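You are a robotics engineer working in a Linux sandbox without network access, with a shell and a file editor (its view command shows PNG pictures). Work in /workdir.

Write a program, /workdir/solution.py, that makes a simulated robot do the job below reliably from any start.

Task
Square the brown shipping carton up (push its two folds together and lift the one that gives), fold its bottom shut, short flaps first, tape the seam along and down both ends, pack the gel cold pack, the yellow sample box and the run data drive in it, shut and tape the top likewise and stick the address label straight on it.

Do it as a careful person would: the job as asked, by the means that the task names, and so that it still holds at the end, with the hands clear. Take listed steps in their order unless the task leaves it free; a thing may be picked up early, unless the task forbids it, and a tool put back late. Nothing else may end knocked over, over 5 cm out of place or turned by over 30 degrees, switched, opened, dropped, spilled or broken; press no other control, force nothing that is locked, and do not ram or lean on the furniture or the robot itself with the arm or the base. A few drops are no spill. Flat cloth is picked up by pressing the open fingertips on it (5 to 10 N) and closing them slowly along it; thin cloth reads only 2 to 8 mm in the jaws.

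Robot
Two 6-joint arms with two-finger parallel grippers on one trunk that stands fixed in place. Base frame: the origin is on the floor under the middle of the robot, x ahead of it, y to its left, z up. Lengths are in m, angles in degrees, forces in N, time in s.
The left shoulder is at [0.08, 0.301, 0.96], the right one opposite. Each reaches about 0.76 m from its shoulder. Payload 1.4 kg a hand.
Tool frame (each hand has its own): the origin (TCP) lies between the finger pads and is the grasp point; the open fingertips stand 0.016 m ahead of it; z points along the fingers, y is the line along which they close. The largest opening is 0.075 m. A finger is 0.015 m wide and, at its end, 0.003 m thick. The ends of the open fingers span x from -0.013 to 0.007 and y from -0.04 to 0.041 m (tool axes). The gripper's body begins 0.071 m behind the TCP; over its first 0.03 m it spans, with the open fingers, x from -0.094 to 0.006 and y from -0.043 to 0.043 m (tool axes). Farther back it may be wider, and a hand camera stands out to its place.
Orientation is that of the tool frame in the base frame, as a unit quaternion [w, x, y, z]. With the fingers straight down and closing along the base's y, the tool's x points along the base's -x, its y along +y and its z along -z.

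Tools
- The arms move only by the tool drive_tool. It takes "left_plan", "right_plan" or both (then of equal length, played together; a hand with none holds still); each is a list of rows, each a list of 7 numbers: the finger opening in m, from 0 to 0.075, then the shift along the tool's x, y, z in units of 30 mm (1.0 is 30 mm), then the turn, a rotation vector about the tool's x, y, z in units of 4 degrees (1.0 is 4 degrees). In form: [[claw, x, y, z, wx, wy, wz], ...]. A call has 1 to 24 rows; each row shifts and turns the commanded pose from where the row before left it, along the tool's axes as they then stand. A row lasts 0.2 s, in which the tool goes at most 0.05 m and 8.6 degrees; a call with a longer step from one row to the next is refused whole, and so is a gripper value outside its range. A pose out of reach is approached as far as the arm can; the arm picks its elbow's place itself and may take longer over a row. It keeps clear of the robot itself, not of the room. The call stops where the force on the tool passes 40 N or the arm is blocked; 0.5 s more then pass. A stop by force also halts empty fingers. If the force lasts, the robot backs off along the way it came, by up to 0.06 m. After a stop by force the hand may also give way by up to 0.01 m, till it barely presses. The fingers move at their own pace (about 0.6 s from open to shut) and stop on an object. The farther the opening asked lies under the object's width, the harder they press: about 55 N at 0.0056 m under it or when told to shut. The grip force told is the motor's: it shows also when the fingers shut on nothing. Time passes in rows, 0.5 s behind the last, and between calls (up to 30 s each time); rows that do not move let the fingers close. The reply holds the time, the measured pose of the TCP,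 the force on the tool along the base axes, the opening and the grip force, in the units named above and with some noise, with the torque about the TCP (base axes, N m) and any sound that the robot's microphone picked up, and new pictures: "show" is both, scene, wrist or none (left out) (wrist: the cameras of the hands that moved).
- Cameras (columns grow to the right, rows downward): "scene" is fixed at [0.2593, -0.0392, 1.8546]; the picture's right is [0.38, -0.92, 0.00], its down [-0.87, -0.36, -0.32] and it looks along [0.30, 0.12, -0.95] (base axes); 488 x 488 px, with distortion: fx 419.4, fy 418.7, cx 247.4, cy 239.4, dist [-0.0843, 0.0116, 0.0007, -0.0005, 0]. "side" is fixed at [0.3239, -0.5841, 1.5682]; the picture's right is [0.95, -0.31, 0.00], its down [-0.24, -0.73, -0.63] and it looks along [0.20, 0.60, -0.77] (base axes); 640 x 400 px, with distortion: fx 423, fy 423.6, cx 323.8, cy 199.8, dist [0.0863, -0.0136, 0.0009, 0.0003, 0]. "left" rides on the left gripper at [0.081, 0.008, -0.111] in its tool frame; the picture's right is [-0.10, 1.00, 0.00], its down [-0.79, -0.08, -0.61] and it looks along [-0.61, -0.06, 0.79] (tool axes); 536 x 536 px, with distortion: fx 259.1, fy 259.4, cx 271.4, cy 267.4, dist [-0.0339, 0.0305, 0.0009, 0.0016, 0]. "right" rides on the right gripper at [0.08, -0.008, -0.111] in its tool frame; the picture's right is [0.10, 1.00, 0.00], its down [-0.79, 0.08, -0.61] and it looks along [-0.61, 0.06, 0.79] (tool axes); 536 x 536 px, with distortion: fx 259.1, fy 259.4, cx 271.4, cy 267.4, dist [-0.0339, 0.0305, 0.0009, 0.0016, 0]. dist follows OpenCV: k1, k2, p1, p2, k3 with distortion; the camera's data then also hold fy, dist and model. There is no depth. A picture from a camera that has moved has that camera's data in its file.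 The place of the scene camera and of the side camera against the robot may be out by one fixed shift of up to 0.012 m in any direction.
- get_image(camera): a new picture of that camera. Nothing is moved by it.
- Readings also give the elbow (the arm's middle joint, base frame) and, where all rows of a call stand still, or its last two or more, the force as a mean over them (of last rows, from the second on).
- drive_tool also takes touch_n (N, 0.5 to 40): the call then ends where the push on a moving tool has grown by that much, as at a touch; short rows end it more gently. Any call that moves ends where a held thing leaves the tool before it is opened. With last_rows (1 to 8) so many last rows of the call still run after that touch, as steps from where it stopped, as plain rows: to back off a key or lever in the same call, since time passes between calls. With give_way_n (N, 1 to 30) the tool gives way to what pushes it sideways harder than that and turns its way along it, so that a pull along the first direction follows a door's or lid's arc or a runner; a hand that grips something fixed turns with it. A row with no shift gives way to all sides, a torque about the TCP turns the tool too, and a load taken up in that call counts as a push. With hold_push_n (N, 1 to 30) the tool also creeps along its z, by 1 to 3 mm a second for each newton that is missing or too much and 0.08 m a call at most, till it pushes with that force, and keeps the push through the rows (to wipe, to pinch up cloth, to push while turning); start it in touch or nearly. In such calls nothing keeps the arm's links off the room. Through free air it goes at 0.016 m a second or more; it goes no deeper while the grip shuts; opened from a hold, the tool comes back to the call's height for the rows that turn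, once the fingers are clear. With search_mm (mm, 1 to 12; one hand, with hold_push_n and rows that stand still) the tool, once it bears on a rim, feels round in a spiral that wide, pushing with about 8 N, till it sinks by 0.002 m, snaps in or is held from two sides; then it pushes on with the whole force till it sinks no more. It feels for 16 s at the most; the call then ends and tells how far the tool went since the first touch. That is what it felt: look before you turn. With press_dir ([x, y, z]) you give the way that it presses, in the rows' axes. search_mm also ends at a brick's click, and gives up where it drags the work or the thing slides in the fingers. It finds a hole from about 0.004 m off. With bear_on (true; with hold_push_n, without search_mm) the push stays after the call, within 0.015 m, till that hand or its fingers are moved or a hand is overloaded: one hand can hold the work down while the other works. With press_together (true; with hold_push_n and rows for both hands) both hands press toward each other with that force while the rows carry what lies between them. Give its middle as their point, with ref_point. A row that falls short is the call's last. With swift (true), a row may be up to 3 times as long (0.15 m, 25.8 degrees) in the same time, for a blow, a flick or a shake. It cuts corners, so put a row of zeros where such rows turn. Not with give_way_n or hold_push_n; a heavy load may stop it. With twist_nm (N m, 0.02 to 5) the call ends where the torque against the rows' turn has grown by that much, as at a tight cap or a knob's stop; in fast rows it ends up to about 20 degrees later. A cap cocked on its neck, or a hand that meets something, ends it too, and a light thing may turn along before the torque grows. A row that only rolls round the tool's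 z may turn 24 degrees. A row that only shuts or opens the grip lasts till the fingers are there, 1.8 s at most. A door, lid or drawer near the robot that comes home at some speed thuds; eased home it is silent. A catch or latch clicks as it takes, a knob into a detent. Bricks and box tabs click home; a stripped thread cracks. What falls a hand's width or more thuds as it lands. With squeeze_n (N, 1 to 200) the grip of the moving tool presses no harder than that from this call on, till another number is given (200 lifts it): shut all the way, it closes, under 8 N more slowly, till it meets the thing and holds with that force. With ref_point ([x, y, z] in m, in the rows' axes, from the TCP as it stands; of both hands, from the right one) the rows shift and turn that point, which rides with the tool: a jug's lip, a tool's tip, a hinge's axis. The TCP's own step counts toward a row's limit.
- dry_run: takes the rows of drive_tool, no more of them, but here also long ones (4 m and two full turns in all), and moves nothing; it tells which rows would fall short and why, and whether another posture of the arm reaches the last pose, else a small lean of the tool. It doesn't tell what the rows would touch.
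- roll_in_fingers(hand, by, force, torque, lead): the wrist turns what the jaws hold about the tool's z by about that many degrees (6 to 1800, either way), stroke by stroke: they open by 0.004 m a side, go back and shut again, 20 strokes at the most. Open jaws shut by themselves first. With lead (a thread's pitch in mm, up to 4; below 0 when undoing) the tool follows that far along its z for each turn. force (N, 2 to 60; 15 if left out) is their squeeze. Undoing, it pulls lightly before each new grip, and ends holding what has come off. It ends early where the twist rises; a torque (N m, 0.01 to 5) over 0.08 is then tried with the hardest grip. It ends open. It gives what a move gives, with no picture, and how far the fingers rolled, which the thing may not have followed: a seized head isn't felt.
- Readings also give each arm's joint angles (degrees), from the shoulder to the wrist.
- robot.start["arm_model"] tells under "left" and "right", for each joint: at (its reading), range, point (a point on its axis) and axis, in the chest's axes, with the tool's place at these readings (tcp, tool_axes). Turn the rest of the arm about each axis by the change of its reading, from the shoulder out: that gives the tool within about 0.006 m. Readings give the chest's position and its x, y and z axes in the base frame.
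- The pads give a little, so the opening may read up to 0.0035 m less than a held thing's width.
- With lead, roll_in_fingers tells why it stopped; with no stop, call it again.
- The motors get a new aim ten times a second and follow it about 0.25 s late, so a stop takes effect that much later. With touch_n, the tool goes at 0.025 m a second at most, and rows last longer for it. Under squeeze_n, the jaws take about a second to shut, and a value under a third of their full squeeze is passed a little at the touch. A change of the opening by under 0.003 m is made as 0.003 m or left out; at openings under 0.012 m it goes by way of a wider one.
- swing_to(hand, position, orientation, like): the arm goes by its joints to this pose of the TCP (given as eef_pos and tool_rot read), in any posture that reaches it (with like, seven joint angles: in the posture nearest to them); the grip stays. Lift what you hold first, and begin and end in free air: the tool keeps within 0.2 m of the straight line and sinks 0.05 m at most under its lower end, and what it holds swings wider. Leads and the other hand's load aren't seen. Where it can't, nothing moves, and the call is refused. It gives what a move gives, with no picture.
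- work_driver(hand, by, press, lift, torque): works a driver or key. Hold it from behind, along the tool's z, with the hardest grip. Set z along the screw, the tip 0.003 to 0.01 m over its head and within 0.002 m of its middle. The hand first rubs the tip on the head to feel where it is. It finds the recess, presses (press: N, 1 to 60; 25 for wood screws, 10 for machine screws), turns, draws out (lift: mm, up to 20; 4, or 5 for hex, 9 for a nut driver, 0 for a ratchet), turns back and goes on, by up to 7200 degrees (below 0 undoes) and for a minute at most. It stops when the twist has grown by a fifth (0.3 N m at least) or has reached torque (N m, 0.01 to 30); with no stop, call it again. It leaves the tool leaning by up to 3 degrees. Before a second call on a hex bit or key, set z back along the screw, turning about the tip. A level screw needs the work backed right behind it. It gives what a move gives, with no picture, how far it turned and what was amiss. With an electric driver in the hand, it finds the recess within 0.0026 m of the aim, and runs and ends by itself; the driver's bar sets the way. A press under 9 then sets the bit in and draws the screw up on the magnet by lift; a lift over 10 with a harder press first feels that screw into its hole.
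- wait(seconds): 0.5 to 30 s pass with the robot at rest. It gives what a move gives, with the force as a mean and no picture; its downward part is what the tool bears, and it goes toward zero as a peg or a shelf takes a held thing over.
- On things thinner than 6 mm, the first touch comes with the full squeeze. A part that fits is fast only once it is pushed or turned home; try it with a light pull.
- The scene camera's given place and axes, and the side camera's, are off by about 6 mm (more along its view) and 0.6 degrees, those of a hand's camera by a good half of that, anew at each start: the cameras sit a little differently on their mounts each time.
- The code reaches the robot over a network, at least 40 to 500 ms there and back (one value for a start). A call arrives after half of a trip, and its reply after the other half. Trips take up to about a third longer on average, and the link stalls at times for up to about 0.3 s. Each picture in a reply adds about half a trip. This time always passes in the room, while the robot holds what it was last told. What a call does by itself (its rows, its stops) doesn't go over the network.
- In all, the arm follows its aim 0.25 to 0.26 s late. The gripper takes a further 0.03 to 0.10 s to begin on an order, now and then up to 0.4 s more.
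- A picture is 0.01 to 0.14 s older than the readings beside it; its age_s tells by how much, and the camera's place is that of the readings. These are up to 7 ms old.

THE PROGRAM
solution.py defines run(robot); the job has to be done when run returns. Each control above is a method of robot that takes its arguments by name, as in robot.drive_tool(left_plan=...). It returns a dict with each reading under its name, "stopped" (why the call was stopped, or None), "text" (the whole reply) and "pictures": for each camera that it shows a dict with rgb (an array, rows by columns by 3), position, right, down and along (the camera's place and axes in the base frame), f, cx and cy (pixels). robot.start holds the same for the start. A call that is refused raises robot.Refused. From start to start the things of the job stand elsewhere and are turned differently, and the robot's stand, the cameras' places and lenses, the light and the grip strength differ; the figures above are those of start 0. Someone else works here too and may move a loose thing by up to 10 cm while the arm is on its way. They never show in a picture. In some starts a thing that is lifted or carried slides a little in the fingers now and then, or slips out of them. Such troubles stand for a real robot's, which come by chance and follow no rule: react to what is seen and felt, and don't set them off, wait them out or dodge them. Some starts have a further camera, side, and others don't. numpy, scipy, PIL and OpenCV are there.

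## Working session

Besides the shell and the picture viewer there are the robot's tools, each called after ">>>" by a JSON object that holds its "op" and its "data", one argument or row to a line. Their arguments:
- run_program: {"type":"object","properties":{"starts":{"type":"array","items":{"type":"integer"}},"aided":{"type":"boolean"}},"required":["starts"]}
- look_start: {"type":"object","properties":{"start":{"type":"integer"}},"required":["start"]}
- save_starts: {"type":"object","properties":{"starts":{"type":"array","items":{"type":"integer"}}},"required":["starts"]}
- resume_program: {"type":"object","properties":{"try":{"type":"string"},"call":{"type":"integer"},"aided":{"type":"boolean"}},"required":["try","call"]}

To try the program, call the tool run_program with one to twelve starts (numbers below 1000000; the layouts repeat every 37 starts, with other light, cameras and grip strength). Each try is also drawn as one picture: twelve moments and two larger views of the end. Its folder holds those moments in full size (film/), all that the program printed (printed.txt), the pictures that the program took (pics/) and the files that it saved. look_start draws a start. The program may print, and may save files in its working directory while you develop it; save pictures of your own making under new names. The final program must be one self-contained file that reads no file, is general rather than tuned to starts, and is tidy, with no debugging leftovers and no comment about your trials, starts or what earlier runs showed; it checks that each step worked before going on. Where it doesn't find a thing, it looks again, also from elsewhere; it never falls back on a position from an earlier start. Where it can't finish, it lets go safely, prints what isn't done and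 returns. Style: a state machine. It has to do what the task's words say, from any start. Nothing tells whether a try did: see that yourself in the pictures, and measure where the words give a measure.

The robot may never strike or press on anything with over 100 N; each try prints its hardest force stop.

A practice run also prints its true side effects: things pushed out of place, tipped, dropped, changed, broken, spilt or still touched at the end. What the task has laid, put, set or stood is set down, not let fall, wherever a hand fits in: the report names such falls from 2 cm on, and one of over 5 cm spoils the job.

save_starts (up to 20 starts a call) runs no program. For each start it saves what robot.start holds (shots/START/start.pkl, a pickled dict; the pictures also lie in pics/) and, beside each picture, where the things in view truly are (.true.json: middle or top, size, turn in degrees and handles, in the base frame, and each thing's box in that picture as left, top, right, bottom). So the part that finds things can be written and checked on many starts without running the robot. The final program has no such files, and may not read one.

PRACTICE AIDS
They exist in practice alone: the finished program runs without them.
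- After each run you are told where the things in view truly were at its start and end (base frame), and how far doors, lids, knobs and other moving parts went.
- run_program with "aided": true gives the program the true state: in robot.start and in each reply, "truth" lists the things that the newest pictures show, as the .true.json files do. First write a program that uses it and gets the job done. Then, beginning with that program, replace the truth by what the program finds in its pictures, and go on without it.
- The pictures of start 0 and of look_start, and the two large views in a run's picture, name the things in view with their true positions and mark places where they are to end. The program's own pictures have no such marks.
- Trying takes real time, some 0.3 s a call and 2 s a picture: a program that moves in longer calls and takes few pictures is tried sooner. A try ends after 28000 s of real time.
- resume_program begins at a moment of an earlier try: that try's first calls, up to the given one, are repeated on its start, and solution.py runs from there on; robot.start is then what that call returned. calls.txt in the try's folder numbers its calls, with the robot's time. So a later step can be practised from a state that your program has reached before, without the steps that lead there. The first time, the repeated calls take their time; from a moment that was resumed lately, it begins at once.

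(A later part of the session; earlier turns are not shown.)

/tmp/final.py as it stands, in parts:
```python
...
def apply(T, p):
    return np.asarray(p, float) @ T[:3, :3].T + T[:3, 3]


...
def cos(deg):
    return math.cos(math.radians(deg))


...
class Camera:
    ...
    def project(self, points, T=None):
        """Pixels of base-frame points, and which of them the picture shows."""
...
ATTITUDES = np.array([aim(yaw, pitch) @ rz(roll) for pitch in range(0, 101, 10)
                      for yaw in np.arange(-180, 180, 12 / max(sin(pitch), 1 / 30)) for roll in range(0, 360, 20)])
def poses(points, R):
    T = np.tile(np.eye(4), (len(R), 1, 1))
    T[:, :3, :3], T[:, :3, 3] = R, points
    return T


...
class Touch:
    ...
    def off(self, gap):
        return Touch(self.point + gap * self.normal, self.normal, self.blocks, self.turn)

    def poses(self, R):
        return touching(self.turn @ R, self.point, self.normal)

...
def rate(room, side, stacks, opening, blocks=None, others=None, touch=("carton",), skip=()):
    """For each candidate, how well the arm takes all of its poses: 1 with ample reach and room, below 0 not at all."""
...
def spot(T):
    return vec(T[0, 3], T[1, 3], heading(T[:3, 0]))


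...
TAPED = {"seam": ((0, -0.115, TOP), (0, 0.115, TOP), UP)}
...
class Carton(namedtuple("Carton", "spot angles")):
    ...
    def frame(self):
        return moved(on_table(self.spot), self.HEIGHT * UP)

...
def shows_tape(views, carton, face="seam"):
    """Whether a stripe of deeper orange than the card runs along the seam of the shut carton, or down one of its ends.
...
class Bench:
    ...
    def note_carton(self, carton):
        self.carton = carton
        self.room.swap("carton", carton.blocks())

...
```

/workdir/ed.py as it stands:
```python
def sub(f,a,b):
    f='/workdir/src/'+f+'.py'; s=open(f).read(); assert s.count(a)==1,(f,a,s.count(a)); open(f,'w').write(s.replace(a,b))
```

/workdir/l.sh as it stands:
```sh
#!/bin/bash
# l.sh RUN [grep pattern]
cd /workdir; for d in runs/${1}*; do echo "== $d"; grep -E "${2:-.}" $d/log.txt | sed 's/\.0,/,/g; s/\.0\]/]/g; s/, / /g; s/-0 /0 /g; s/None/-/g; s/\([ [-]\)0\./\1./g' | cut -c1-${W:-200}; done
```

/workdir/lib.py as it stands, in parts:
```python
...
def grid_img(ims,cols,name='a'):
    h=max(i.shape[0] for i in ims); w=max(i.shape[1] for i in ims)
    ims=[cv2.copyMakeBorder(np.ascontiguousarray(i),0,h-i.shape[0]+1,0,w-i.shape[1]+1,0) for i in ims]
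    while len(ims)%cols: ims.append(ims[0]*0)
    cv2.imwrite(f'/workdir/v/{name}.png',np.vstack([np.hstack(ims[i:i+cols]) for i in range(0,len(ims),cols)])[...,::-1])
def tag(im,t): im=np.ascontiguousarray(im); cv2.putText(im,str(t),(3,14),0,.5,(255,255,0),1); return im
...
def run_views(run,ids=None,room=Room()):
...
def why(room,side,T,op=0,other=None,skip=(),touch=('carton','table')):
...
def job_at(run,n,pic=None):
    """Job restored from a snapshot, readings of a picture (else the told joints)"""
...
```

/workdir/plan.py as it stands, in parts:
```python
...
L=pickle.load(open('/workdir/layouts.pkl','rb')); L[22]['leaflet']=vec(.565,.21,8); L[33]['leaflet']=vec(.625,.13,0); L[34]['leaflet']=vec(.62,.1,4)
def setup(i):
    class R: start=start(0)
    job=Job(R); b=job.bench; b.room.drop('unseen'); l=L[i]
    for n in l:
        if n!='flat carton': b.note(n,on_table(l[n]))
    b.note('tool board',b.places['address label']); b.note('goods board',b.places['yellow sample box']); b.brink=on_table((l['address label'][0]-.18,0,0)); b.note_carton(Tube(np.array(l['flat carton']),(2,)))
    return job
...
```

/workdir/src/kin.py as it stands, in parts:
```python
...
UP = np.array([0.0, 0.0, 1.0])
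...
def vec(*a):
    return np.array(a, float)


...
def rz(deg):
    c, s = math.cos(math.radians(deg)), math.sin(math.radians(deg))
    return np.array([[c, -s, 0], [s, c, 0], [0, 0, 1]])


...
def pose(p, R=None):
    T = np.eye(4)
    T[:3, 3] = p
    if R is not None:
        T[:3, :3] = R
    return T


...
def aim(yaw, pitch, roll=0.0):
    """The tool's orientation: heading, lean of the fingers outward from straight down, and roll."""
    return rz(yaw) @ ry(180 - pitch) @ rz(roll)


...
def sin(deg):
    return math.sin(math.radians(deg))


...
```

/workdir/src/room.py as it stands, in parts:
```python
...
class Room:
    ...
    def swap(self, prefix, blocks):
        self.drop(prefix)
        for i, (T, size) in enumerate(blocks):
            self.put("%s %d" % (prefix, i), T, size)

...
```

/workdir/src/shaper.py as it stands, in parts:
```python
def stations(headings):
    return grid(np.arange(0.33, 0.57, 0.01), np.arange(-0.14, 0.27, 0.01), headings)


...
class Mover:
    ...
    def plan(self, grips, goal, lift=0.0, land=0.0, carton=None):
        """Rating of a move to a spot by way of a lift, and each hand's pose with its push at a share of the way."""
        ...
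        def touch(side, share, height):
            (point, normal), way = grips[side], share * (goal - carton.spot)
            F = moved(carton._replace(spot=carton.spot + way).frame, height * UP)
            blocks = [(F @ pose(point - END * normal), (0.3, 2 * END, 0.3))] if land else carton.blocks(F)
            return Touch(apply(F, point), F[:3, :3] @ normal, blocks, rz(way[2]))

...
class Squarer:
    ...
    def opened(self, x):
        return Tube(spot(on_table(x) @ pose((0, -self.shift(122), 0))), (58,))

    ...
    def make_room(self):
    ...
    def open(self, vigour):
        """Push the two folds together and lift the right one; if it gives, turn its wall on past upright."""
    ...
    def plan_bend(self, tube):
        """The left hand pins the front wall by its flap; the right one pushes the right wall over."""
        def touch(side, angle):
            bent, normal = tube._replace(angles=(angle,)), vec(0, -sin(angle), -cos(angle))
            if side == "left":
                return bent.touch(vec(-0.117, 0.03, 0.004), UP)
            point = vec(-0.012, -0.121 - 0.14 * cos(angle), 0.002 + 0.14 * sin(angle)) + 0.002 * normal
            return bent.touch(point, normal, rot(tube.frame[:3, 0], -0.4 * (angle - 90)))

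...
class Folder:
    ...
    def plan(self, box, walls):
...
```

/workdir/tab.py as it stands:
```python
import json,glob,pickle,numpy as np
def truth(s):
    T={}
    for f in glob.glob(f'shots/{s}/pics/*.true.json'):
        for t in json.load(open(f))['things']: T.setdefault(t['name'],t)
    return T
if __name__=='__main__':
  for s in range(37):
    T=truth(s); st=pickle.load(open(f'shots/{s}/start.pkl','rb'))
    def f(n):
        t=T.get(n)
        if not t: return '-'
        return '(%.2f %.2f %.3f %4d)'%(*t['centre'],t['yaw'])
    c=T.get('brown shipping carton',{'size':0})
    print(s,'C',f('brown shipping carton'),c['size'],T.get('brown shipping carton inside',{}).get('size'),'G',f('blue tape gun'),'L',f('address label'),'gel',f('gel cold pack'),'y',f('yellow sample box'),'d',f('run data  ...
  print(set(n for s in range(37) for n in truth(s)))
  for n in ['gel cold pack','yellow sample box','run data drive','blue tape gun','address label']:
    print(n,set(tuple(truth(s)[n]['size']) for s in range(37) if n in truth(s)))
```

View /workdir/runs/084_start96/film.png

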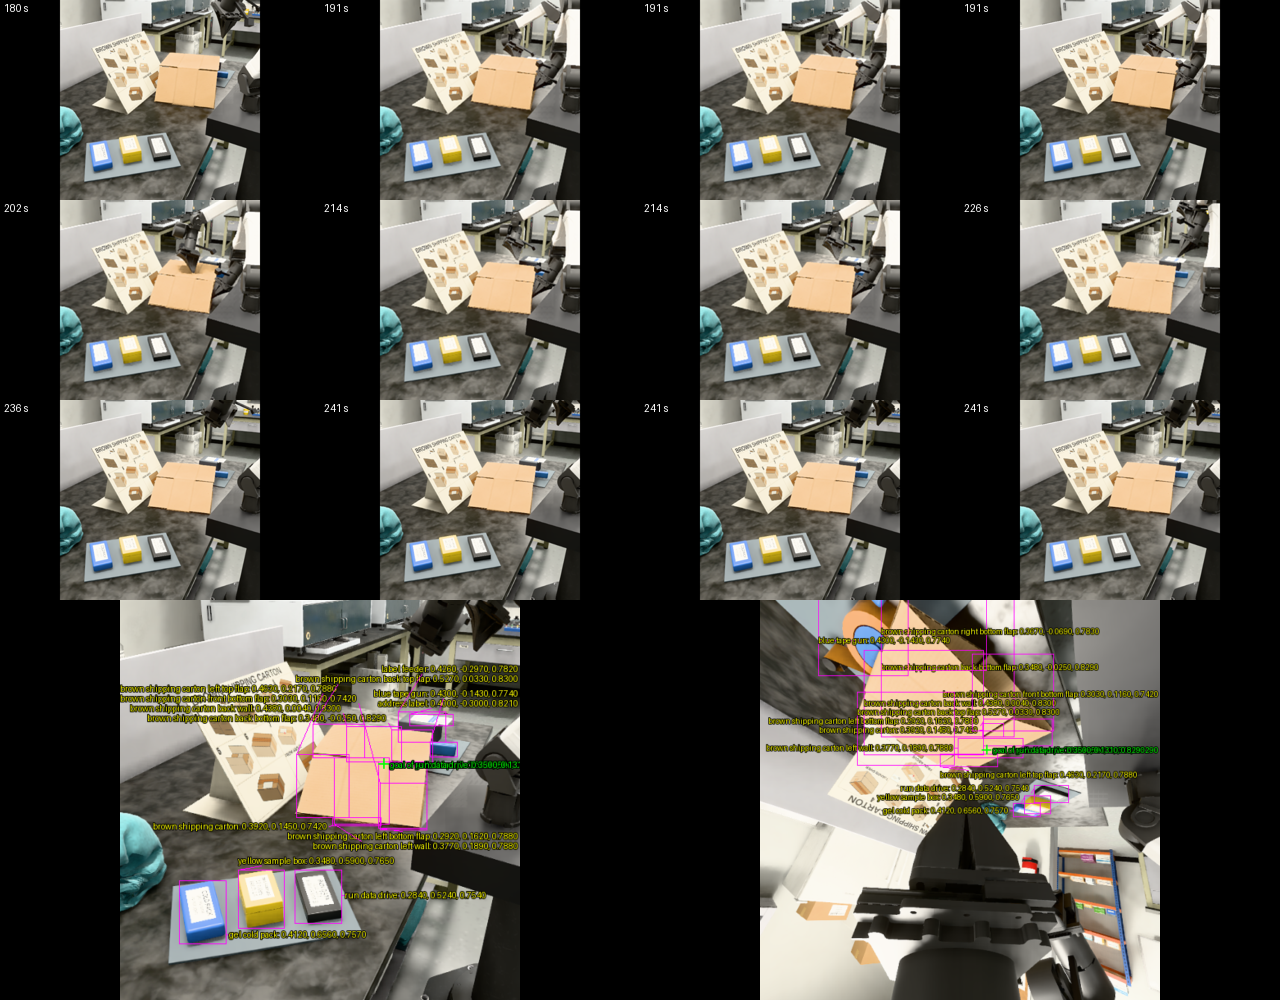

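```bash
cd /workdir && W=200 ./l.sh 081_start96 'flat to|SEE|rating|find' | head -20; cat src/things.py; sed -n 1,60p src/carton.py
```

```text
== runs/081_start96
find leaflet p20 [.542 .189 6.52] err [-3 1 -0] .8 .71 True
find gel cold pack p21 [.413 .656 -38.15] err [1 0 -0] .69 .7 True
find yellow sample box p21 [.347 .591 -42.382] err [-1 1 -1] .65 .67 True
find run data drive p21 [.284 .525 -44.581] err [0 1 0] .78 .53 True
find tape gun p22 [.345 -.187 15.493] err [1 -3 -0] .71 .84 True
find address label p22 [.402 -.302 5.351] err [2 -2 0] .65 .92 True
flat to [.367 .221 -.543] [.36 .24 16] .066
rating move the flat carton 1.0
SEE p30 Tube [.348 .239 16.701] [3] .6 sk 0 | front [.349 .238 17] wall 2
SEE p30 Tube [.348 .239 16.635] [3] .62 sk 0 | front [.349 .238 17] wall 2
SEE p38 Tube [.395 .087 18.135] [56] .66 sk 0 | front [.396 .088 18] wall 55
rating square the carton .066
SEE p46 Tube [.38 .155 22.683] [71] .25 sk 0 | front [.362 .201 22] wall 60
SEE p46 Tube [.362 .201 22.698] [61] .6 sk 0 | front [.362 .201 22] wall 60
rating square the carton -.162
SEE p54 Tube [.333 .299 23.863] [62] .55 sk 0 | front [.333 .301 23] wall 60 b [1 -1 0 0]
SEE p54 Tube [.391 .277 -21.08] [84] .15 sk 0 | front [.333 .301 23] wall 60 b [1 -1 0 0]
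SEE p58 Tube [.334 .298 24.197] [61] .53 sk 0 | front [.333 .301 23] wall 60 b [1 -1 0 0]
SEE p58 Tube [.385 .285 -14.952] [86] .16 sk 0 | front [.333 .301 23] wall 60 b [1 -1 0 0]


# What a thing looks like in its frame on the table: points with their colours, polygons whose silhouette is the
# border of a colour, how finely (m, degrees) it has to be searched for, and the least score that counts as found.
Thing = namedtuple("Thing", "marks parts grain least")


def rectangle(x0, x1, y0, y1, z):
    return np.array([[(x0, y0, z), (x1, y0, z), (x1, y1, z), (x0, y1, z)]])


def plate(length, width, z):
    return rectangle(-length / 2, length / 2, -width / 2, width / 2, z)


def disc(x, y, z, radius):
    return np.array([[(x + radius * cos(a), y + radius * sin(a), z) for a in range(0, 360, 18)]])


def prism(top, foot):
    """The upright faces under a polygon."""
    a, b = top[0], np.roll(top[0], -1, 0)
    return np.stack([a, b, b * (1, 1, 0) + foot * UP, a * (1, 1, 0) + foot * UP], 1)


def solid(top, foot):
    return np.concatenate([top, prism(top, foot)])


def around(polygons, count=4):
    return outline(polygons, count)[:, 0]


def flat_carton():
    """The frame is that of the front wall, which lies underneath; the left wall and the back wall lie on top."""
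    panels = np.concatenate([rectangle(-0.051, 0.051, -0.291, -0.05, 0), rectangle(-0.051, 0.051, -0.05, 0.121, 0),
                             rectangle(-0.1372, 0.1372, -0.2876, -0.0527, 0), rectangle(-0.1335, 0.1335, -0.0472, 0.1173, 0)])
    panels[..., 2] = 0.0137 - 0.035 * np.maximum(panels[..., 1] + 0.05, 0)
    marks = [("lit card", around(rectangle(-0.12, 0.12, -0.275, 0.105, 0.012), 8)),
             ("lit card", around(rectangle(-0.06, 0.06, -0.2, 0.03, 0.012))),
             ("plain", around(rectangle(-0.16, 0.16, -0.31, 0.14, 0.005), 8))]
    return Thing(marks, [("lit card", panels)], (0.03, 12), 0.6)


def labelled_block(name, foot, ground):
    colour, (length, width, top) = SHADES[name], SIZES[name] + foot * UP
    marks = [(colour, around(plate(length - 0.014, width - 0.01, top))), ("white", around(plate(0.62 * length, 0.028, top), 3)),
             (ground, around(plate(length + 0.04, width + 0.025, BOARD), 3))]
    parts = [("white", plate(0.71 * length, 0.0375, top + 0.001)), (colour, solid(plate(length - 0.004, width - 0.002, top), foot))]
    return Thing(marks, parts, (0.012, 20), 0.5)


def tape_gun():
    """The frame lies under the middle of the handle, with x toward the nose."""
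    hub, handle = disc(0.13, 0.027, 0.0595, 0.0375), rectangle(-0.059, 0.069, -0.01, 0.01, 0.0505)
    marks = [("blue", around(disc(0.13, 0.027, 0.059, 0.027))), ("orange", around(disc(0.13, 0.027, 0.058, 0.046))),
             ("blue", around(rectangle(-0.05, 0.06, -0.004, 0.004, 0.05)))]
    return Thing(marks, [("blue", hub), ("blue", solid(handle, 0.019))], (0.015, 12), 0.42)


def address_label(height, ground, least):
    marks = [("white", around(rectangle(0.012, 0.05, -0.032, 0.032, height))), ("white", around(plate(0.107, 0.069, height))),
             ("blue", around(rectangle(-0.009, 0.001, -0.028, 0.028, height))),
             (ground, around(rectangle(-0.015, 0.07, -0.048, 0.048, height))[:12])]
    return Thing(marks, [("white", plate(0.114, 0.076, height))], (0.01, 15), least)


def leaflet():
    """The frame lies at the middle of the foot of the printed face, which leans back along x."""
    def face(inset):
        height = np.array([inset, 0.265 - inset, 0.265 - inset, inset])
        return np.column_stack([height * LEAN, vec(-1, -1, 1, 1) * (0.21 - inset), height])[None]

    marks = [("paper", around(face(0.008), 6)), ("dark", around(rectangle(-0.02, -0.008, -0.23, 0.23, 0), 6))]
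    return Thing(marks, [("paper", face(0))], (0.015, 6), 0.5)


BOARD, LABEL_HEIGHT, LEAN = 0.005, 0.081, 0.54
SIZES = {"gel cold pack": vec(0.115, 0.056, 0.024), "yellow sample box": vec(0.085, 0.056, 0.04),
         "run data drive": vec(0.11, 0.054, 0.018)}
SHADES = dict(zip(SIZES, ("blue", "yellow", "dark")))
THINGS = {name: labelled_block(name, BOARD, "grey") for name in SIZES}
THINGS.update({"flat carton": flat_carton(), "tape gun": tape_gun(), "leaflet": leaflet(),
               "address label": address_label(LABEL_HEIGHT, "dark", 0.45), "laid label": address_label(0.105, "card", 0.3)})

# Blocks (middle, size) that fill each thing, in its frame.
BULK = {name: [((0, 0, BOARD + size[2] / 2), size)] for name, size in SIZES.items()}
BULK["tool board"] = [((0.055, 0.075, 0), (0.34, 0.29, 2 * BOARD))]
BULK["goods board"] = [((0, 0, 0), (0.18, 0.28, 2 * BOARD))]
BULK["tape gun"] = [((0.005, 0, 0.034), (0.13, 0.024, 0.035)), ((0.13, 0.027, 0.034), (0.1, 0.1, 0.058)),
                    ((0.21, -0.02, 0.034), (0.08, 0.05, 0.058))]
BULK["address label"] = [((0.026, 0, 0.042), (0.12, 0.12, 0.078)), ((0, 0, LABEL_HEIGHT), (0.114, 0.076, 0.002))]
BULK["leaflet"] = [((0.1 + 0.012 * i, 0, 0.022 + 0.044 * i), (0.19 - 0.024 * i, 0.42, 0.044)) for i in range(6)]


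FLAP, TOP, END = 0.085, 0.0525, 0.124
SHORT, LONG = {"left": 1, "right": 3}, {"left": 0, "right": 2}

# Where tape has to lie on each face of the standing carton: from, to, and the face's normal.
TAPED = {"seam": ((0, -0.115, TOP), (0, 0.115, TOP), UP)}
TAPED.update({side + " end": ((0, y * END, TOP - 0.008), (0, y * END, TOP - 0.045), (0, y, 0)) for side, y in SIGN.items()})


def hinge(k):
    """Frame of an upper flap's crease (x outward, z up): k counts the walls round, the even ones being long."""
    return pose((0, 0, 0), rz(90 * k)) @ pose((0.122, 0, 0.047) if k % 2 else (0.087, 0, 0.0505))


def on_wall(k, height, along=0.0):
    """A point on the outside of a wall of the standing carton, and the wall's normal."""
    H = hinge(k)
    return apply(H, (0.002, along, height - H[2, 3])), H[:3, 0]


def on_flap(k, angle, radius):
    F = hinge(k) @ pose((0, 0, 0), ry(-angle))
    return apply(F, (0.002, 0, radius)), F[:3, 0]


class Carton(namedtuple("Carton", "spot angles")):
    """The carton in one of its shapes: where it is (x, y, heading) and the angles of its creases."""

    HEIGHT = 0.0

    @property
    def frame(self):
        return moved(on_table(self.spot), self.HEIGHT * UP)

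    def blocks(self, frame=None):
        frame = self.frame if frame is None else frame
        return [(frame @ T, size) for T, size in self.sheets()]

    def polygons(self, inset=0.0):
        corners = np.array([(1, -1, -1), (1, 1, -1), (1, 1, 1), (1, -1, 1)])
        return np.array([apply(T, corners * (np.array(size) / 2 - inset)) for T, size in self.blocks()])

    def touch(self, point, normal, turn=np.eye(3)):
        return Touch(apply(self.frame, point), self.frame[:3, :3] @ normal, self.blocks(), turn)


class Tube(Carton):
    """Lying on its front wall, under whose middle the frame is; its one angle is 0 when flat and 90 when square."""

    def sheets(self):
        lean = 0.172 * vec(0, -cos(self.angles[0]), sin(self.angles[0]))
        ring = vec(0, 0, 0.002) + np.outer((-1, 1, 1, -1), (0, 0.121, 0)) + np.outer((0, 0, 1, 1), lean)
        return [(pose((a + b) / 2, axes(b - a, np.cross(b - a, (1, 0, 0)))), (0.004, 0.27, np.linalg.norm(b - a)))
                for a, b in zip(ring, np.roll(ring, -1, 0))]


class Upright(Carton):
    """Standing on its shut bottom. The frame is amid the walls, y along the seam; the angles are the upper flaps'."""
```

```bash
cd /workdir && cat > /tmp/a.py <<'EOF'
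from lib import *
job=job_at('081_start96',92); room=job.bench.room; tube=job.bench.carton; print(tube)
FINE=np.array([aim(yaw,pitch)@rz(roll) for pitch in range(10,60,4) for yaw in np.arange(-90,90,5/sin(pitch)) for roll in range(0,360,10)])
for pin in ((-.117,0),(-.117,.03),(-.124,.03),(-.124,0),(-.124,-.03),(-.124,.06)):
  for A in (ATTITUDES,FINE):
    ts=[tube._replace(angles=(a,)).touch(vec(*pin,.004),UP).off(g) for a,g in ((56,.025),(56,0),(90,0),(135,0))]
    R=A[A[:,2,2]<0]
    v=rate(room,'left',[t.poses(R) for t in ts],0.,[t.blocks for t in ts],None,('carton','table')); i=v.argmax()
    print(pin,v[i].round(2),'z',(tube.frame[:3,:3].T@R[i])[:,2].round(2),'x',(tube.frame[:3,:3].T@R[i])[:,0].round(2))
  for t in ts: room.swap('carton',t.blocks); print('    ',why(room,'left',t.pose(R[i])))
EOF
./p /tmp/a.py; sed -n 135,191p src/kin.py
```

```text
Tube(spot=array([ 0.395,  0.087, 18.135]), angles=array([56.159]))
(-0.117, 0) -0.04 z [ 0.58  0.28 -0.77] x [-0.03  0.95  0.32]
(-0.117, 0) -0.04 z [ 0.6   0.3  -0.74] x [-0.05  0.94  0.33]
     (array([ 69.,  50.,  93.,  53., 127.,  -2.]), 35, [(0.009, 'stand', 'wrist'), (0.01, 'carton 2', 'body')])
     (array([ 69.,  53.,  93.,  50., 127.,  -2.]), 38, [(-0.001, 'stand', 'wrist'), (0.023, 'carton 0', 'fb')])
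     (array([ 69.,  53.,  93.,  50., 127.,  -2.]), 38, [(-0.001, 'stand', 'wrist'), (0.009, 'carton 3', 'body')])
     (array([ 69.,  53.,  93.,  50., 127.,  -2.]), 38, [(-0.001, 'stand', 'wrist'), (0.002, 'carton 3', 'body')])
(-0.117, 0.03) -0.23 z [ 0.48  0.15 -0.87] x [0.43 0.82 0.38]
(-0.117, 0.03) -0.11 z [ 0.34  0.73 -0.59] x [ 0.94 -0.33  0.14]
     (array([  68.,   62.,   80.,   85.,  113., -101.]), 3, [(0.003, 'carton 2', 'cam'), (0.003, 'stand', 'body')])
     (array([  68.,   66.,   79.,   82.,  112., -101.]), 6, [(0.003, 'stand', 'body'), (0.018, 'table', 'body')])
     (array([  68.,   66.,   79.,   82.,  112., -101.]), 6, [(0.003, 'stand', 'body'), (0.008, 'carton 3', 'cam')])
     (array([  68.,   66.,   79.,   82.,  112., -101.]), 6, [(-0.0, 'carton 3', 'body'), (0.003, 'stand', 'body')])
(-0.124, 0.03) -0.16 z [ 0.5  -0.05 -0.87] x [0.25 0.96 0.09]
(-0.124, 0.03) 0.03 z [ 0.5   0.02 -0.87] x [0.12 0.99 0.09]
     (array([ 67.,  28., 124.,  23., 119., -15.]), 51, [(0.001, 'carton 2', 'body'), (0.002, 'carton 1', 'body')])
     (array([ 68.,  33., 124.,  18., 119., -15.]), 51, [(0.001, 'stand', 'wrist'), (0.012, 'carton 1', 'body')])
     (array([ 68.,  33., 124.,  18., 119., -15.]), 51, [(0.001, 'stand', 'wrist'), (0.019, 'carton 1', 'cam')])
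     (array([ 68.,  33., 124.,  18., 119., -15.]), 51, [(0.001, 'stand', 'wrist'), (0.003, 'carton 2', 'body')])
(-0.124, 0) -0.01 z [ 0.5  -0.05 -0.87] x [0.25 0.96 0.09]
(-0.124, 0) 0.1 z [ 0.5  -0.26 -0.83] x [ 0.19  0.96 -0.19]
     (array([ 68.,  23., 132.,   2., 118., -18.]), 43, [(0.002, 'carton 2', 'body'), (0.008, 'carton 1', 'body')])
     (array([ 68.,  28., 133.,  -3., 118., -18.]), 42, [(0.003, 'stand', 'wrist'), (0.017, 'carton 2', 'body')])
     (array([ 68.,  28., 133.,  -3., 118., -18.]), 42, [(0.003, 'stand', 'wrist'), (0.017, 'carton 1', 'cam')])
     (array([ 68.,  28., 133.,  -3., 118., -18.]), 42, [(0.003, 'carton 3', 'body'), (0.003, 'stand', 'wrist')])
(-0.124, -0.03) 0.17 z [ 0.58  0.28 -0.77] x [-0.03  0.95  0.32]
(-0.124, -0.03) 0.31 z [ 0.55  0.08 -0.83] x [0.  1.  0.1]
     (array([ 69.,  41., 101.,  37., 123.,  -6.]), 51, [(0.006, 'carton 2', 'body'), (0.015, 'stand', 'cam')])
     (array([ 69.,  45., 102.,  33., 123.,  -6.]), 55, [(0.007, 'stand', 'wrist'), (0.023, 'carton 2', 'body')])
     (array([ 69.,  45., 102.,  33., 123.,  -6.]), 55, [(0.007, 'carton 3', 'body'), (0.007, 'stand', 'wrist')])
     (array([ 69.,  45., 102.,  33., 123.,  -6.]), 55, [(0.006, 'carton 3', 'fb'), (0.007, 'stand', 'wrist')])
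(-0.124, 0.06) -0.44 z [ 0.46  0.45 -0.77] x [-0.03  0.87  0.49]
(-0.124, 0.06) -0.06 z [ 0.43  0.44 -0.79] x [0.27 0.77 0.58]
     (array([ 67.,  46., 103.,  55., 117., -25.]), 33, [(0.008, 'stand', 'wrist'), (0.009, 'carton 2', 'body')])
     (array([ 67.,  50., 103.,  51., 117., -25.]), 37, [(-0.001, 'stand', 'wrist'), (0.015, 'table', 'fb')])
     (array([ 67.,  50., 103.,  51., 117., -25.]), 37, [(-0.001, 'stand', 'wrist'), (0.003, 'carton 2', 'cam')])
     (array([ 67.,  50., 103.,  51., 117., -25.]), 37, [(-0.001, 'stand', 'wrist'), (0.001, 'carton 3', 'body')])
def footing(side, faults):
    faults = FAULTS[side] if faults is None else faults
    return SIGN[side], moved(nudge(faults), (0.06, 0.3 * SIGN[side], 0.96)), faults[6:]


def arm_points(side, Q, faults=None):
    """Shoulder, elbow, wrist pitch joint, wrist centre, tool pose and the wrist's motor for rows of joint angles."""
    s, base, zero = footing(side, faults)
    Q = np.atleast_2d(Q) + zero
    Y = base[:3, :3] @ spins(2, -s * Q[:, 0])
    shoulder = base[:3, 3] + Y @ vec(0.02, 0, 0)
    elbow = shoulder + Y @ spins(1, Q[:, 1]) @ vec(0, 0, 0.264)
    pitch = elbow + Y @ spins(1, Q[:, 1] + Q[:, 2]) @ vec(-0.06, 0, 0.245)
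    C = Y @ spins(1, Q[:, 1] + Q[:, 2] + Q[:, 3])
    wrist = pitch + C @ vec(0, 0, 0.074)
    T = np.tile(np.eye(4), (len(Q), 1, 1))
    T[:, :3, :3] = C @ spins(0, s * (90 - Q[:, 4])) @ spins(2, -s * Q[:, 5])
    T[:, :3, 3] = wrist + T[:, :3, :3] @ WRIST_TO_TCP
    return shoulder, elbow, pitch, wrist, T, wrist - 0.063 * C[:, :, 0]


def fk(side, q, faults=None):
    return arm_points(side, q, faults)[4][0]


def ik_rows(side, T, faults=None):
    """Joint angles for a stack of tool poses and their least distance from a limit (below 0: out of reach)."""
    s, base, zero = footing(side, faults)
    T = inv(base) @ T
    w = T[:, :3, 3] - T[:, :3, :3] @ WRIST_TO_TCP
    yaw = np.degrees(np.arctan2(w[:, 1], w[:, 0]))
    M = spins(2, -yaw) @ T[:, :3, :3]
    c = wrap(np.degrees(np.arctan2(M[:, 0, 2], M[:, 2, 2])) - 135) + 135
    beta = np.degrees(np.arcsin(np.clip(-M[:, 1, 2], -1, 1)))
    gamma = np.degrees(np.arctan2(M[:, 1, 0], M[:, 1, 1]))
    r = np.hypot(w[:, 0], w[:, 1]) - 0.02 - 0.074 * np.sin(np.radians(c))
    h = w[:, 2] - 0.074 * np.cos(np.radians(c))
    upper, fore, kink = 0.264, math.hypot(0.06, 0.245), math.degrees(math.atan2(0.06, 0.245))
    d = np.hypot(r, h)
    bend = np.arccos(np.clip((d * d - upper ** 2 - fore ** 2) / (2 * upper * fore), -1, 1))
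    a = np.degrees(np.arctan2(r, h) - np.arctan2(fore * np.sin(bend), upper + fore * np.cos(bend)))
    b = np.degrees(bend) + kink
    Q = np.column_stack([-s * yaw, a, b, c - a - b, 90 - s * beta, -s * gamma]) - zero
    reach = np.minimum((upper + fore - 0.004 - d) * 1000, (np.hypot(w[:, 0], w[:, 1]) - 0.06) * 400)
    return Q, np.minimum(np.minimum(Q - Q_LOW, Q_HIGH - Q).min(1), reach)


def ik(side, T, faults=None):
    Q, margin = ik_rows(side, T[None], faults)
    return Q[0], margin[0]


def jacobian(side, q):
    """Shift (m) and turn (rad) of the tool per radian of each joint."""
    T = arm_points(side, np.vstack([q, q + 0.01 * np.eye(6)]))[4]
    D = T[1:, :3, :3] @ T[0, :3, :3].T
    return np.vstack([(T[1:, :3, 3] - T[0, :3, 3]).T, D[:, 2, 1], D[:, 0, 2], D[:, 1, 0]]) / math.radians(0.01)
```

```bash
cd /workdir && PYTHONPATH=. python3 - <<'EOF'
from ed import sub
sub('shaper', '''        def touch(side, angle):
            bent, normal = tube._replace(angles=(angle,)), vec(0, -sin(angle), -cos(angle))
            if side == "left":
                return bent.touch(vec(-0.117, 0.03, 0.004), UP)
''', '''        def touch(side, angle):
            bent, normal = tube._replace(angles=(angle,)), vec(0, -sin(angle), -cos(angle))
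            if side == "left":
                return bent.touch(vec(*PIN, 0.004), UP)
''')
sub('shaper', 'stations(range(-24, 25, 4))', 'stations(range(-24, 41, 4))')
EOF
cat > /tmp/a.py <<'EOF'
exec(open('/workdir/plan.py').read().split('def one')[0])
def one(a):
    global PIN, log
    i=a; o=[]
    for PIN in ((-.121,-.035),(-.121,-.015),(-.121,0.01),(-.121,.035)):
        job=setup(i) if i<40 else job_at('081_start96',47); s=job.squarer
        def log(*a):
            if a[0]=='flat to': 
                v,hand=s.plan_bend(s.opened(a[2])); w=[s.plan_bend(s.opened(a[2]+d))[0] for d in ((-.006,0,0),(-.006,.01,-2),(-.006,-.01,2))]; o.append('%s %.2f b %.2f %.2f'%(a[2].round(2),a[3],v,min(w)))
        s.drag=lambda g:job.bench.note_carton(g)
        s.make_room()
    return str(i)+' '+' | '.join(o)
with Pool(2) as p:
    for r in p.imap(one,[96,8,14,23,32,33,34,1,2]): print(r,flush=True)
print(L[23])
EOF
./p /tmp/a.py
```

```text
96 [ 0.34  0.23 20.  ] 0.17 b 0.27 0.07 | [ 0.34  0.23 20.  ] 0.17 b 0.19 -0.12 | [ 0.36  0.23 16.  ] 0.03 b 0.03 -0.15 | [ 0.37  0.24 12.  ] 0.01 b 0.01 -0.85
8 [ 0.38  0.12 24.  ] 0.38 b 0.65 0.60 | [ 0.38  0.12 24.  ] 0.38 b 0.59 0.56 | [ 0.38  0.12 24.  ] 0.38 b 0.76 0.63 | [ 0.38  0.12 24.  ] 0.38 b 0.83 0.49
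14 [ 0.39  0.22 24.  ] 0.38 b 1.00 0.64 | [ 0.39  0.22 24.  ] 0.38 b 0.73 0.56 | [ 0.39  0.22 24.  ] 0.38 b 0.76 0.73 | [ 0.39  0.22 24.  ] 0.38 b 0.85 0.75
23 [ 0.38  0.07 12.  ] 0.19 b 0.19 -0.06 | [0.43 0.08 0.  ] 0.20 b 0.20 0.10 | [0.43 0.08 0.  ] 0.24 b 0.24 0.12 | [0.42 0.1  0.  ] 0.13 b 0.13 -0.08
32 [0.43 0.16 4.  ] 0.37 b 0.37 0.09 | [0.44 0.16 4.  ] 0.38 b 0.53 0.32 | [0.44 0.16 4.  ] 0.38 b 0.46 0.20 | [0.44 0.16 4.  ] 0.38 b 0.38 0.27
33 [0.45 0.11 0.  ] 0.38 b 0.43 0.28 | [ 0.46  0.12 -4.  ] 0.38 b 0.40 0.27 | [  0.46   0.12 -12.  ] 0.38 b 0.43 0.14 | [ 0.46  0.12 -4.  ] 0.38 b 0.49 0.29
34 [0.42 0.14 8.  ] 0.38 b 0.48 0.20 | [0.42 0.14 8.  ] 0.38 b 0.48 0.18 | [0.43 0.14 8.  ] 0.38 b 0.51 0.25 | [0.43 0.14 8.  ] 0.38 b 0.48 0.17
1 [0.47 0.15 4.  ] 0.38 b 0.86 0.61 | [0.47 0.15 4.  ] 0.38 b 0.86 0.86 | [0.47 0.15 4.  ] 0.38 b 0.99 0.70 | [0.47 0.15 4.  ] 0.38 b 0.91 0.67
2 [0.45 0.15 4.  ] 0.38 b 0.61 0.46 | [0.45 0.15 4.  ] 0.38 b 0.58 0.43 | [0.45 0.15 4.  ] 0.38 b 0.74 0.40 | [0.45 0.15 4.  ] 0.38 b 0.67 0.36
{'gel cold pack': array([  0.444,   0.504, 177.   ]), 'yellow sample box': array([  0.428,   0.413, 173.   ]), 'run data drive': array([  0.412,   0.323, 169.   ]), 'flat carton': array([  0.366,   0.08 , -19.933]), 'tape gun': array([ 0.291, -0.344,  5.281]), 'address label': array([ 0.327, -0.468, -4.   ]), 'leaflet': array([0.568, 0.054, 0.434])}
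```

```bash
cd /workdir && PYTHONPATH=. python3 - <<'EOF'
from ed import sub
sub('shaper', '''        def touch(side, angle):
            bent, normal = tube._replace(angles=(angle,)), vec(0, -sin(angle), -cos(angle))
            if side == "left":
                return bent.touch(vec(*PIN, 0.004), UP)
''', '''        def touch(side, angle):
            bent, normal = tube._replace(angles=(angle,)), vec(0, -sin(angle), -cos(angle))
            if side == "left":
                return bent.touch(vec(-0.121, np.interp(tube.spot[2], (5, 18), (0.01, -0.04)), 0.004), UP)
''')
sub('shaper', '''        for slack in (0.3, 0.55, 0.7):
''', '''        for share in (0.7, 0.45, 0.2):
''')
sub('shaper', '''if value > min(best, 0.8) - slack or''', '''if value > share * min(best, 0.8) or''')
sub('shaper', 'stations(range(-24, 41, 4))', 'stations(range(-24, 33, 4))')
sub('shaper', 'hand("left", start, 17)', 'hand("left", start, 16)')
EOF
cat > /tmp/a.py <<'EOF'
exec(open('/workdir/plan.py').read().split('def one')[0])
def one(a):
    global PIN, log
    i=a; o=[]
    job=setup(i) if i<40 else job_at('081_start96',47); s=job.squarer
    def log(*a):
        if a[0]=='flat to': 
            v,hand=s.plan_bend(s.opened(a[2])); w=[s.plan_bend(s.opened(a[2]+d))[0] for d in ((-.006,0,0),(-.006,.01,-2),(-.006,-.01,2))]; o.append('%s %.2f b %.2f %.2f'%(a[2].round(2),a[3],v,min(w)))
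    s.drag=lambda g:(job.bench.note_carton(g),o.append('drag'))
    s.make_room()
    return str(i)+' '+' '.join(o)
with Pool(2) as p:
    print(' | '.join(p.map(one,[96,*range(37)])).replace('  ',' ').replace('0.','.'))
EOF
./p /tmp/a.py; sed -n 60,110p src/carton.py; W=330 ./l.sh 081_start74 'rips|tape seen|again|STATE park|STATE tape'
```

```text
96 [ .34 .23 2. ] .17 b .31 .07 drag | 0 [.51 .2 4. ] .38 b 1.00 1.00 drag | 1 [.47 .15 4. ] .38 b .99 .70 drag | 2 [.45 .15 4. ] .38 b .74 .40 drag | 3 [.5 .19 4. ] .38 b 1.00 1.00 drag | 4 [ .41 .07 32. ] .38 b .49 .41 drag | 5 [ .52 .17 -4. ] .38 b 1.00 1.00 drag | 6 [ .48 .09 12. ] .38 b 1.00 .87 drag | 7 [ .47  .13 -16. ] .38 b .55 .27 drag | 8 [ .38 .12 24. ] .38 b .74 .66 | 9 [ .44 .  12. ] .24 b 1.00 .58 drag | 10 [.51 .06 . ] .38 b 1.00 1.00 | 11 [ .53 -.04 8. ] .38 b .68 .59 drag | 12 [.46 .06 8. ] .20 b 1.00 .71 drag | 13 [ .39 .05 2. ] .38 b .45 .32 drag | 14 [ .39 .22 24. ] .38 b 1.00 .73 | 15 [ .5  .09 12. ] .38 b 1.00 .84 drag | 16 [ .53 .08 -4. ] .38 b 1.00 1.00 | 17 [ .46 .12 12. ] .35 b 1.00 .96 drag | 18 [.46 .18 4. ] .38 b .74 .70 drag | 19 [.49 .14 8. ] .38 b 1.00 1.00 drag | 20 [.5 .13 . ] .38 b 1.00 1.00 | 21 [ .5  .14 -24. ] .38 b .84 .78 drag | 22 [ .38 .25 16. ] .38 b .47 .17 drag | 23 [.43 .08 . ] .24 b .24 .12 drag | 24 [ .47  .08 -24. ] .38 b .42 .23 drag | 25 [.52 .07 4. ] .38 b 1.00 1.00 | 26 [ .52 .11 -4. ] .38 b 1.00 1.00 drag | 27 [.48 .12 . ] .38 b 1.00 .74 drag | 28 [ .4 .1 2. ] .38 b .90 .67 | 29 [ .46  .01 -12. ] .38 b .43 .14 drag | 30 [ .46 .14 -4. ] .38 b .42 .29 drag | 31 [.44 .14 4. ] .38 b .46 .20 drag | 32 [.44 .16 4. ] .38 b .46 .20 drag | 33 [ .46  .12 -12. ] .38 b .43 .14 drag | 34 [.43 .14 8. ] .38 b .58 .27 drag | 35 [ .5  .1 -24. ] .38 b .84 .78 drag | 36 [ .46 .19 12. ] .38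 b 1.00 1.00 drag

    HEIGHT, LEGS = 0.0525, 0.0

    def sheets(self):
        sheets = []
        for k, angle in enumerate(self.angles):
            width, height = 0.176 if k % 2 else 0.246, 0.101 + self.LEGS
            sheets.append((hinge(k) @ pose((0, 0, -height / 2)), (0.004, width, height)))
            sheets.append((hinge(k) @ pose(ry(-angle) @ UP * FLAP / 2, ry(-angle)), (0.004, width - 0.01, FLAP)))
        return sheets


class Inverted(Upright):
    """Standing bottom up on its open top flaps."""

    HEIGHT, LEGS = 0.1355, FLAP


def card_marks(carton):
    return [("card", around(carton._replace(spot=np.zeros(3)).polygons(0.008), 3) - TABLE * UP)]


def shows_tape(views, carton, face="seam"):
    """Whether a stripe of deeper orange than the card runs along the seam of the shut carton, or down one of its ends.
    None if no picture shows that face."""
    (start, end, normal), shares = TAPED[face], []
    points = apply(carton.frame, np.linspace(start, end, 20) + np.outer((-0.04, -0.008, 0.008, 0.04), (1, 0, 0))[:, None])
    for view in views:
        uv, seen = view.project(points)
        depth = (np.log(cv2.GaussianBlur(view.rgb + 10.0, (0, 0), 1.5)[view.index(uv)]) @ (1, 0, -1))[:, seen.all(0)]
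        if depth.shape[1] > 11 and unit(apply(inv(carton.frame), view.T[:3, 3]) - start) @ normal > 0.15:
            shares.append((np.minimum(depth[1] - depth[0], depth[2] - depth[3]) > 0.04).mean())
    shows_tape.last = np.round(shares, 2) #D
    return max(shares) > 0.82 if shares else None


def find_carton(views, guess, span=None):
    """A guess at the carton fitted to the pictures, and the share of its outline that they bear out."""
    def shaped(x):
        return guess._replace(spot=x[:3], angles=x[3:-1])

    def scene(x):
        F, askew = shaped(x).frame, np.eye(4)
        askew[1, 0] = x[-1] * (guess.HEIGHT > 0)
        polygons = apply(F @ askew @ inv(F), shaped(x).polygons())
        return [(view, view.T, "card", polygons) for view in views]

    start = guess.spot if span is None else search(views, card_marks(guess), guess.spot, span, (0.025, 12))[0]
    x, _, share = fit_edges(scene, np.r_[start, guess.angles, 0], [0.02, 0.02, 8, *[8] * len(guess.angles), 0.05], (28, 16, 9, 5, 4))
    find_carton.askew = x[-1] #D
    return shaped(x), share
== runs/081_start74
STATE tape #269 sim 405 real 669 cpu 20
rips {'right end': 1 'seam': 9 'left end': 3} | -3/-1 -7/0 -9/0* -11/-1 -12/0 | -1/-4* -1/-1 0/3* 0/1* -1/1 | 0/-3 -1/0 0/4* 0/0* 0/0* 0/-1* 0/0* 0/0* 0/0 | -6/-4* -7/3 -7/6* -6/2* -6/1 [-7 0] [60 0]
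STATE park_gun #330 sim 485 real 850 cpu 21
tape seen [1 1 1 1] [1 1] [.35]
STATE tape #360 sim 533 real 930 cpu 24
rips {'right end': 2 'seam': 9 'left end': 2} | 0/-1 -1/0 -1/0* -1/0* -1/0 | -1/2 0/1 -1/0* 0/0* 0/0 | -1/0* 0/4 1/0* 1/0* 1/-1* 1/-1* 1/0* 1/0* 1/0 | -11/-9* -12/2* -12/5 -11/5 -12/1 [-7 0] [60 0]
STATE park_gun #421 sim 614 real 1124 cpu 25
tape seen [1 1 1 1] [1 1] [.45]
STATE tape #451 sim 661 real 1232 cpu 26
!! again the tape gun missed the carton
STATE tape #506 sim 728 real 1414 cpu 28
rips {'right end': 2 'seam': 10 'left end': 3} | 1/0 0/0 0/0* -1/0* -1/0 | -1/-3* -1/1 0/2* 0/1* -1/0 | -1/0* -1/0 1/2* 1/1* 1/0* 1/2* 1/1* -13/2* -63/-22 | -1/0 -2/0 -3/-2* -4/0* -4/0 | -1/0* 0/2 0/0* 0/-1* 0/0 | 0/-3* 0/3 1/2* 0/0* 1/0* 2/0* 0/3* 1/2* 1/2 | -8/-9 -10/2* -10/7* -9/3* -9/0 [-7 0] [60 0]
STATE park_gun #570 sim 815 real 1640 cpu 29
tape seen [1 1 1 1] [1 1] [0]
STATE tape #619 sim 889 real 1791 cpu 33
rips {'right end': 2 'seam': 9 'left end': 3} | -2/0 -3/0 -4/0* -4/0* -4/0 | -1/0 0/4 0/0* 0/0* 0/0 | -1/-1* -1/3 0/0* 0/0* 0/0* 1/0* 1/-1* 0/-1* 0/-1 | -8/-9* -10/2 -9/7* -10/5* -10/2 [-7 0] [60 0]
STATE park_gun #679 sim 968 real 1990 cpu 34
tape seen [1 1 1 1] [1 1] [.35]
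```

```bash
cd /workdir && grep -n -B3 'tape seen' runs/081_start74/log.txt | grep SEE | cut -c1-150; cat > /tmp/a.py <<'EOF'
from lib import *
import re
run='081_start74'; lines=open(f'runs/{run}/log.txt').read().split('\n'); ims=[]
for i,l in enumerate(lines):
    if l.startswith('tape seen'):
        s=[x for x in lines[:i] if x.startswith('SEE')][-1]; m=re.match(r'SEE p(\d+) (\w+) (\[.*?\]) (\[.*?\])',s); p=int(m[1]); box=globals()[m[2]](np.array(eval(m[3])),eval(m[4]))
        for v in run_views(run,range(p-3,p+3)):
            if v.d['state']!='park_gun' or shows_tape([v],box,'right end') is None: continue
            a,b,n=TAPED['right end']; P=apply(box.frame,np.linspace(a,b,3)+np.outer((-.04,-.008,.008,.04),(1,0,0))[:,None]); uv,_=v.project(P); c=uv.mean((0,1)).astype(int)
            im=cv2.resize(v.rgb,None,fx=2,fy=2,interpolation=cv2.INTER_CUBIC)
            for u in uv.reshape(-1,2): cv2.circle(im,tuple((u*2).astype(int)),1,(0,0,255),-1)
            ims.append(tag(im[max(0,2*c[1]-170):2*c[1]+170,max(0,2*c[0]-170):2*c[0]+170],'%d %s %s'%(v.i,v.name,shows_tape.last)))
grid_img(ims,4)
EOF
./p /tmp/a.py
```

```text
70-SEE p120 Inverted [0.495, 0.02, 62.279] [89.0, 85.0, 91.0, 84.0] 0.87 sk -1 | in [0.493, 0.018, 0.921, 63.0] tilt 90 wall 88 b [90, 90, 90, 90] t [
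87-SEE p142 Inverted [0.496, 0.017, 62.087] [88.0, 84.0, 90.0, 82.0] 0.85 sk 0 | in [0.495, 0.016, 0.921, 63.0] tilt 90 wall 88 b [90, 90, 90, 90] t [
110-SEE p176 Inverted [0.503, 0.014, 63.126] [88.0, 85.0, 90.0, 83.0] 0.87 sk -1 | in [0.5, 0.012, 0.921, 63.0] tilt 90 wall 88 b [90, 90, 90, 90] t [
129-SEE p206 Inverted [0.492, 0.018, 60.873] [88.0, 85.0, 90.0, 81.0] 0.83 sk 0 | in [0.491, 0.017, 0.921, 62.0] tilt 90 wall 88 b [90, 90, 90, 90] t 
```

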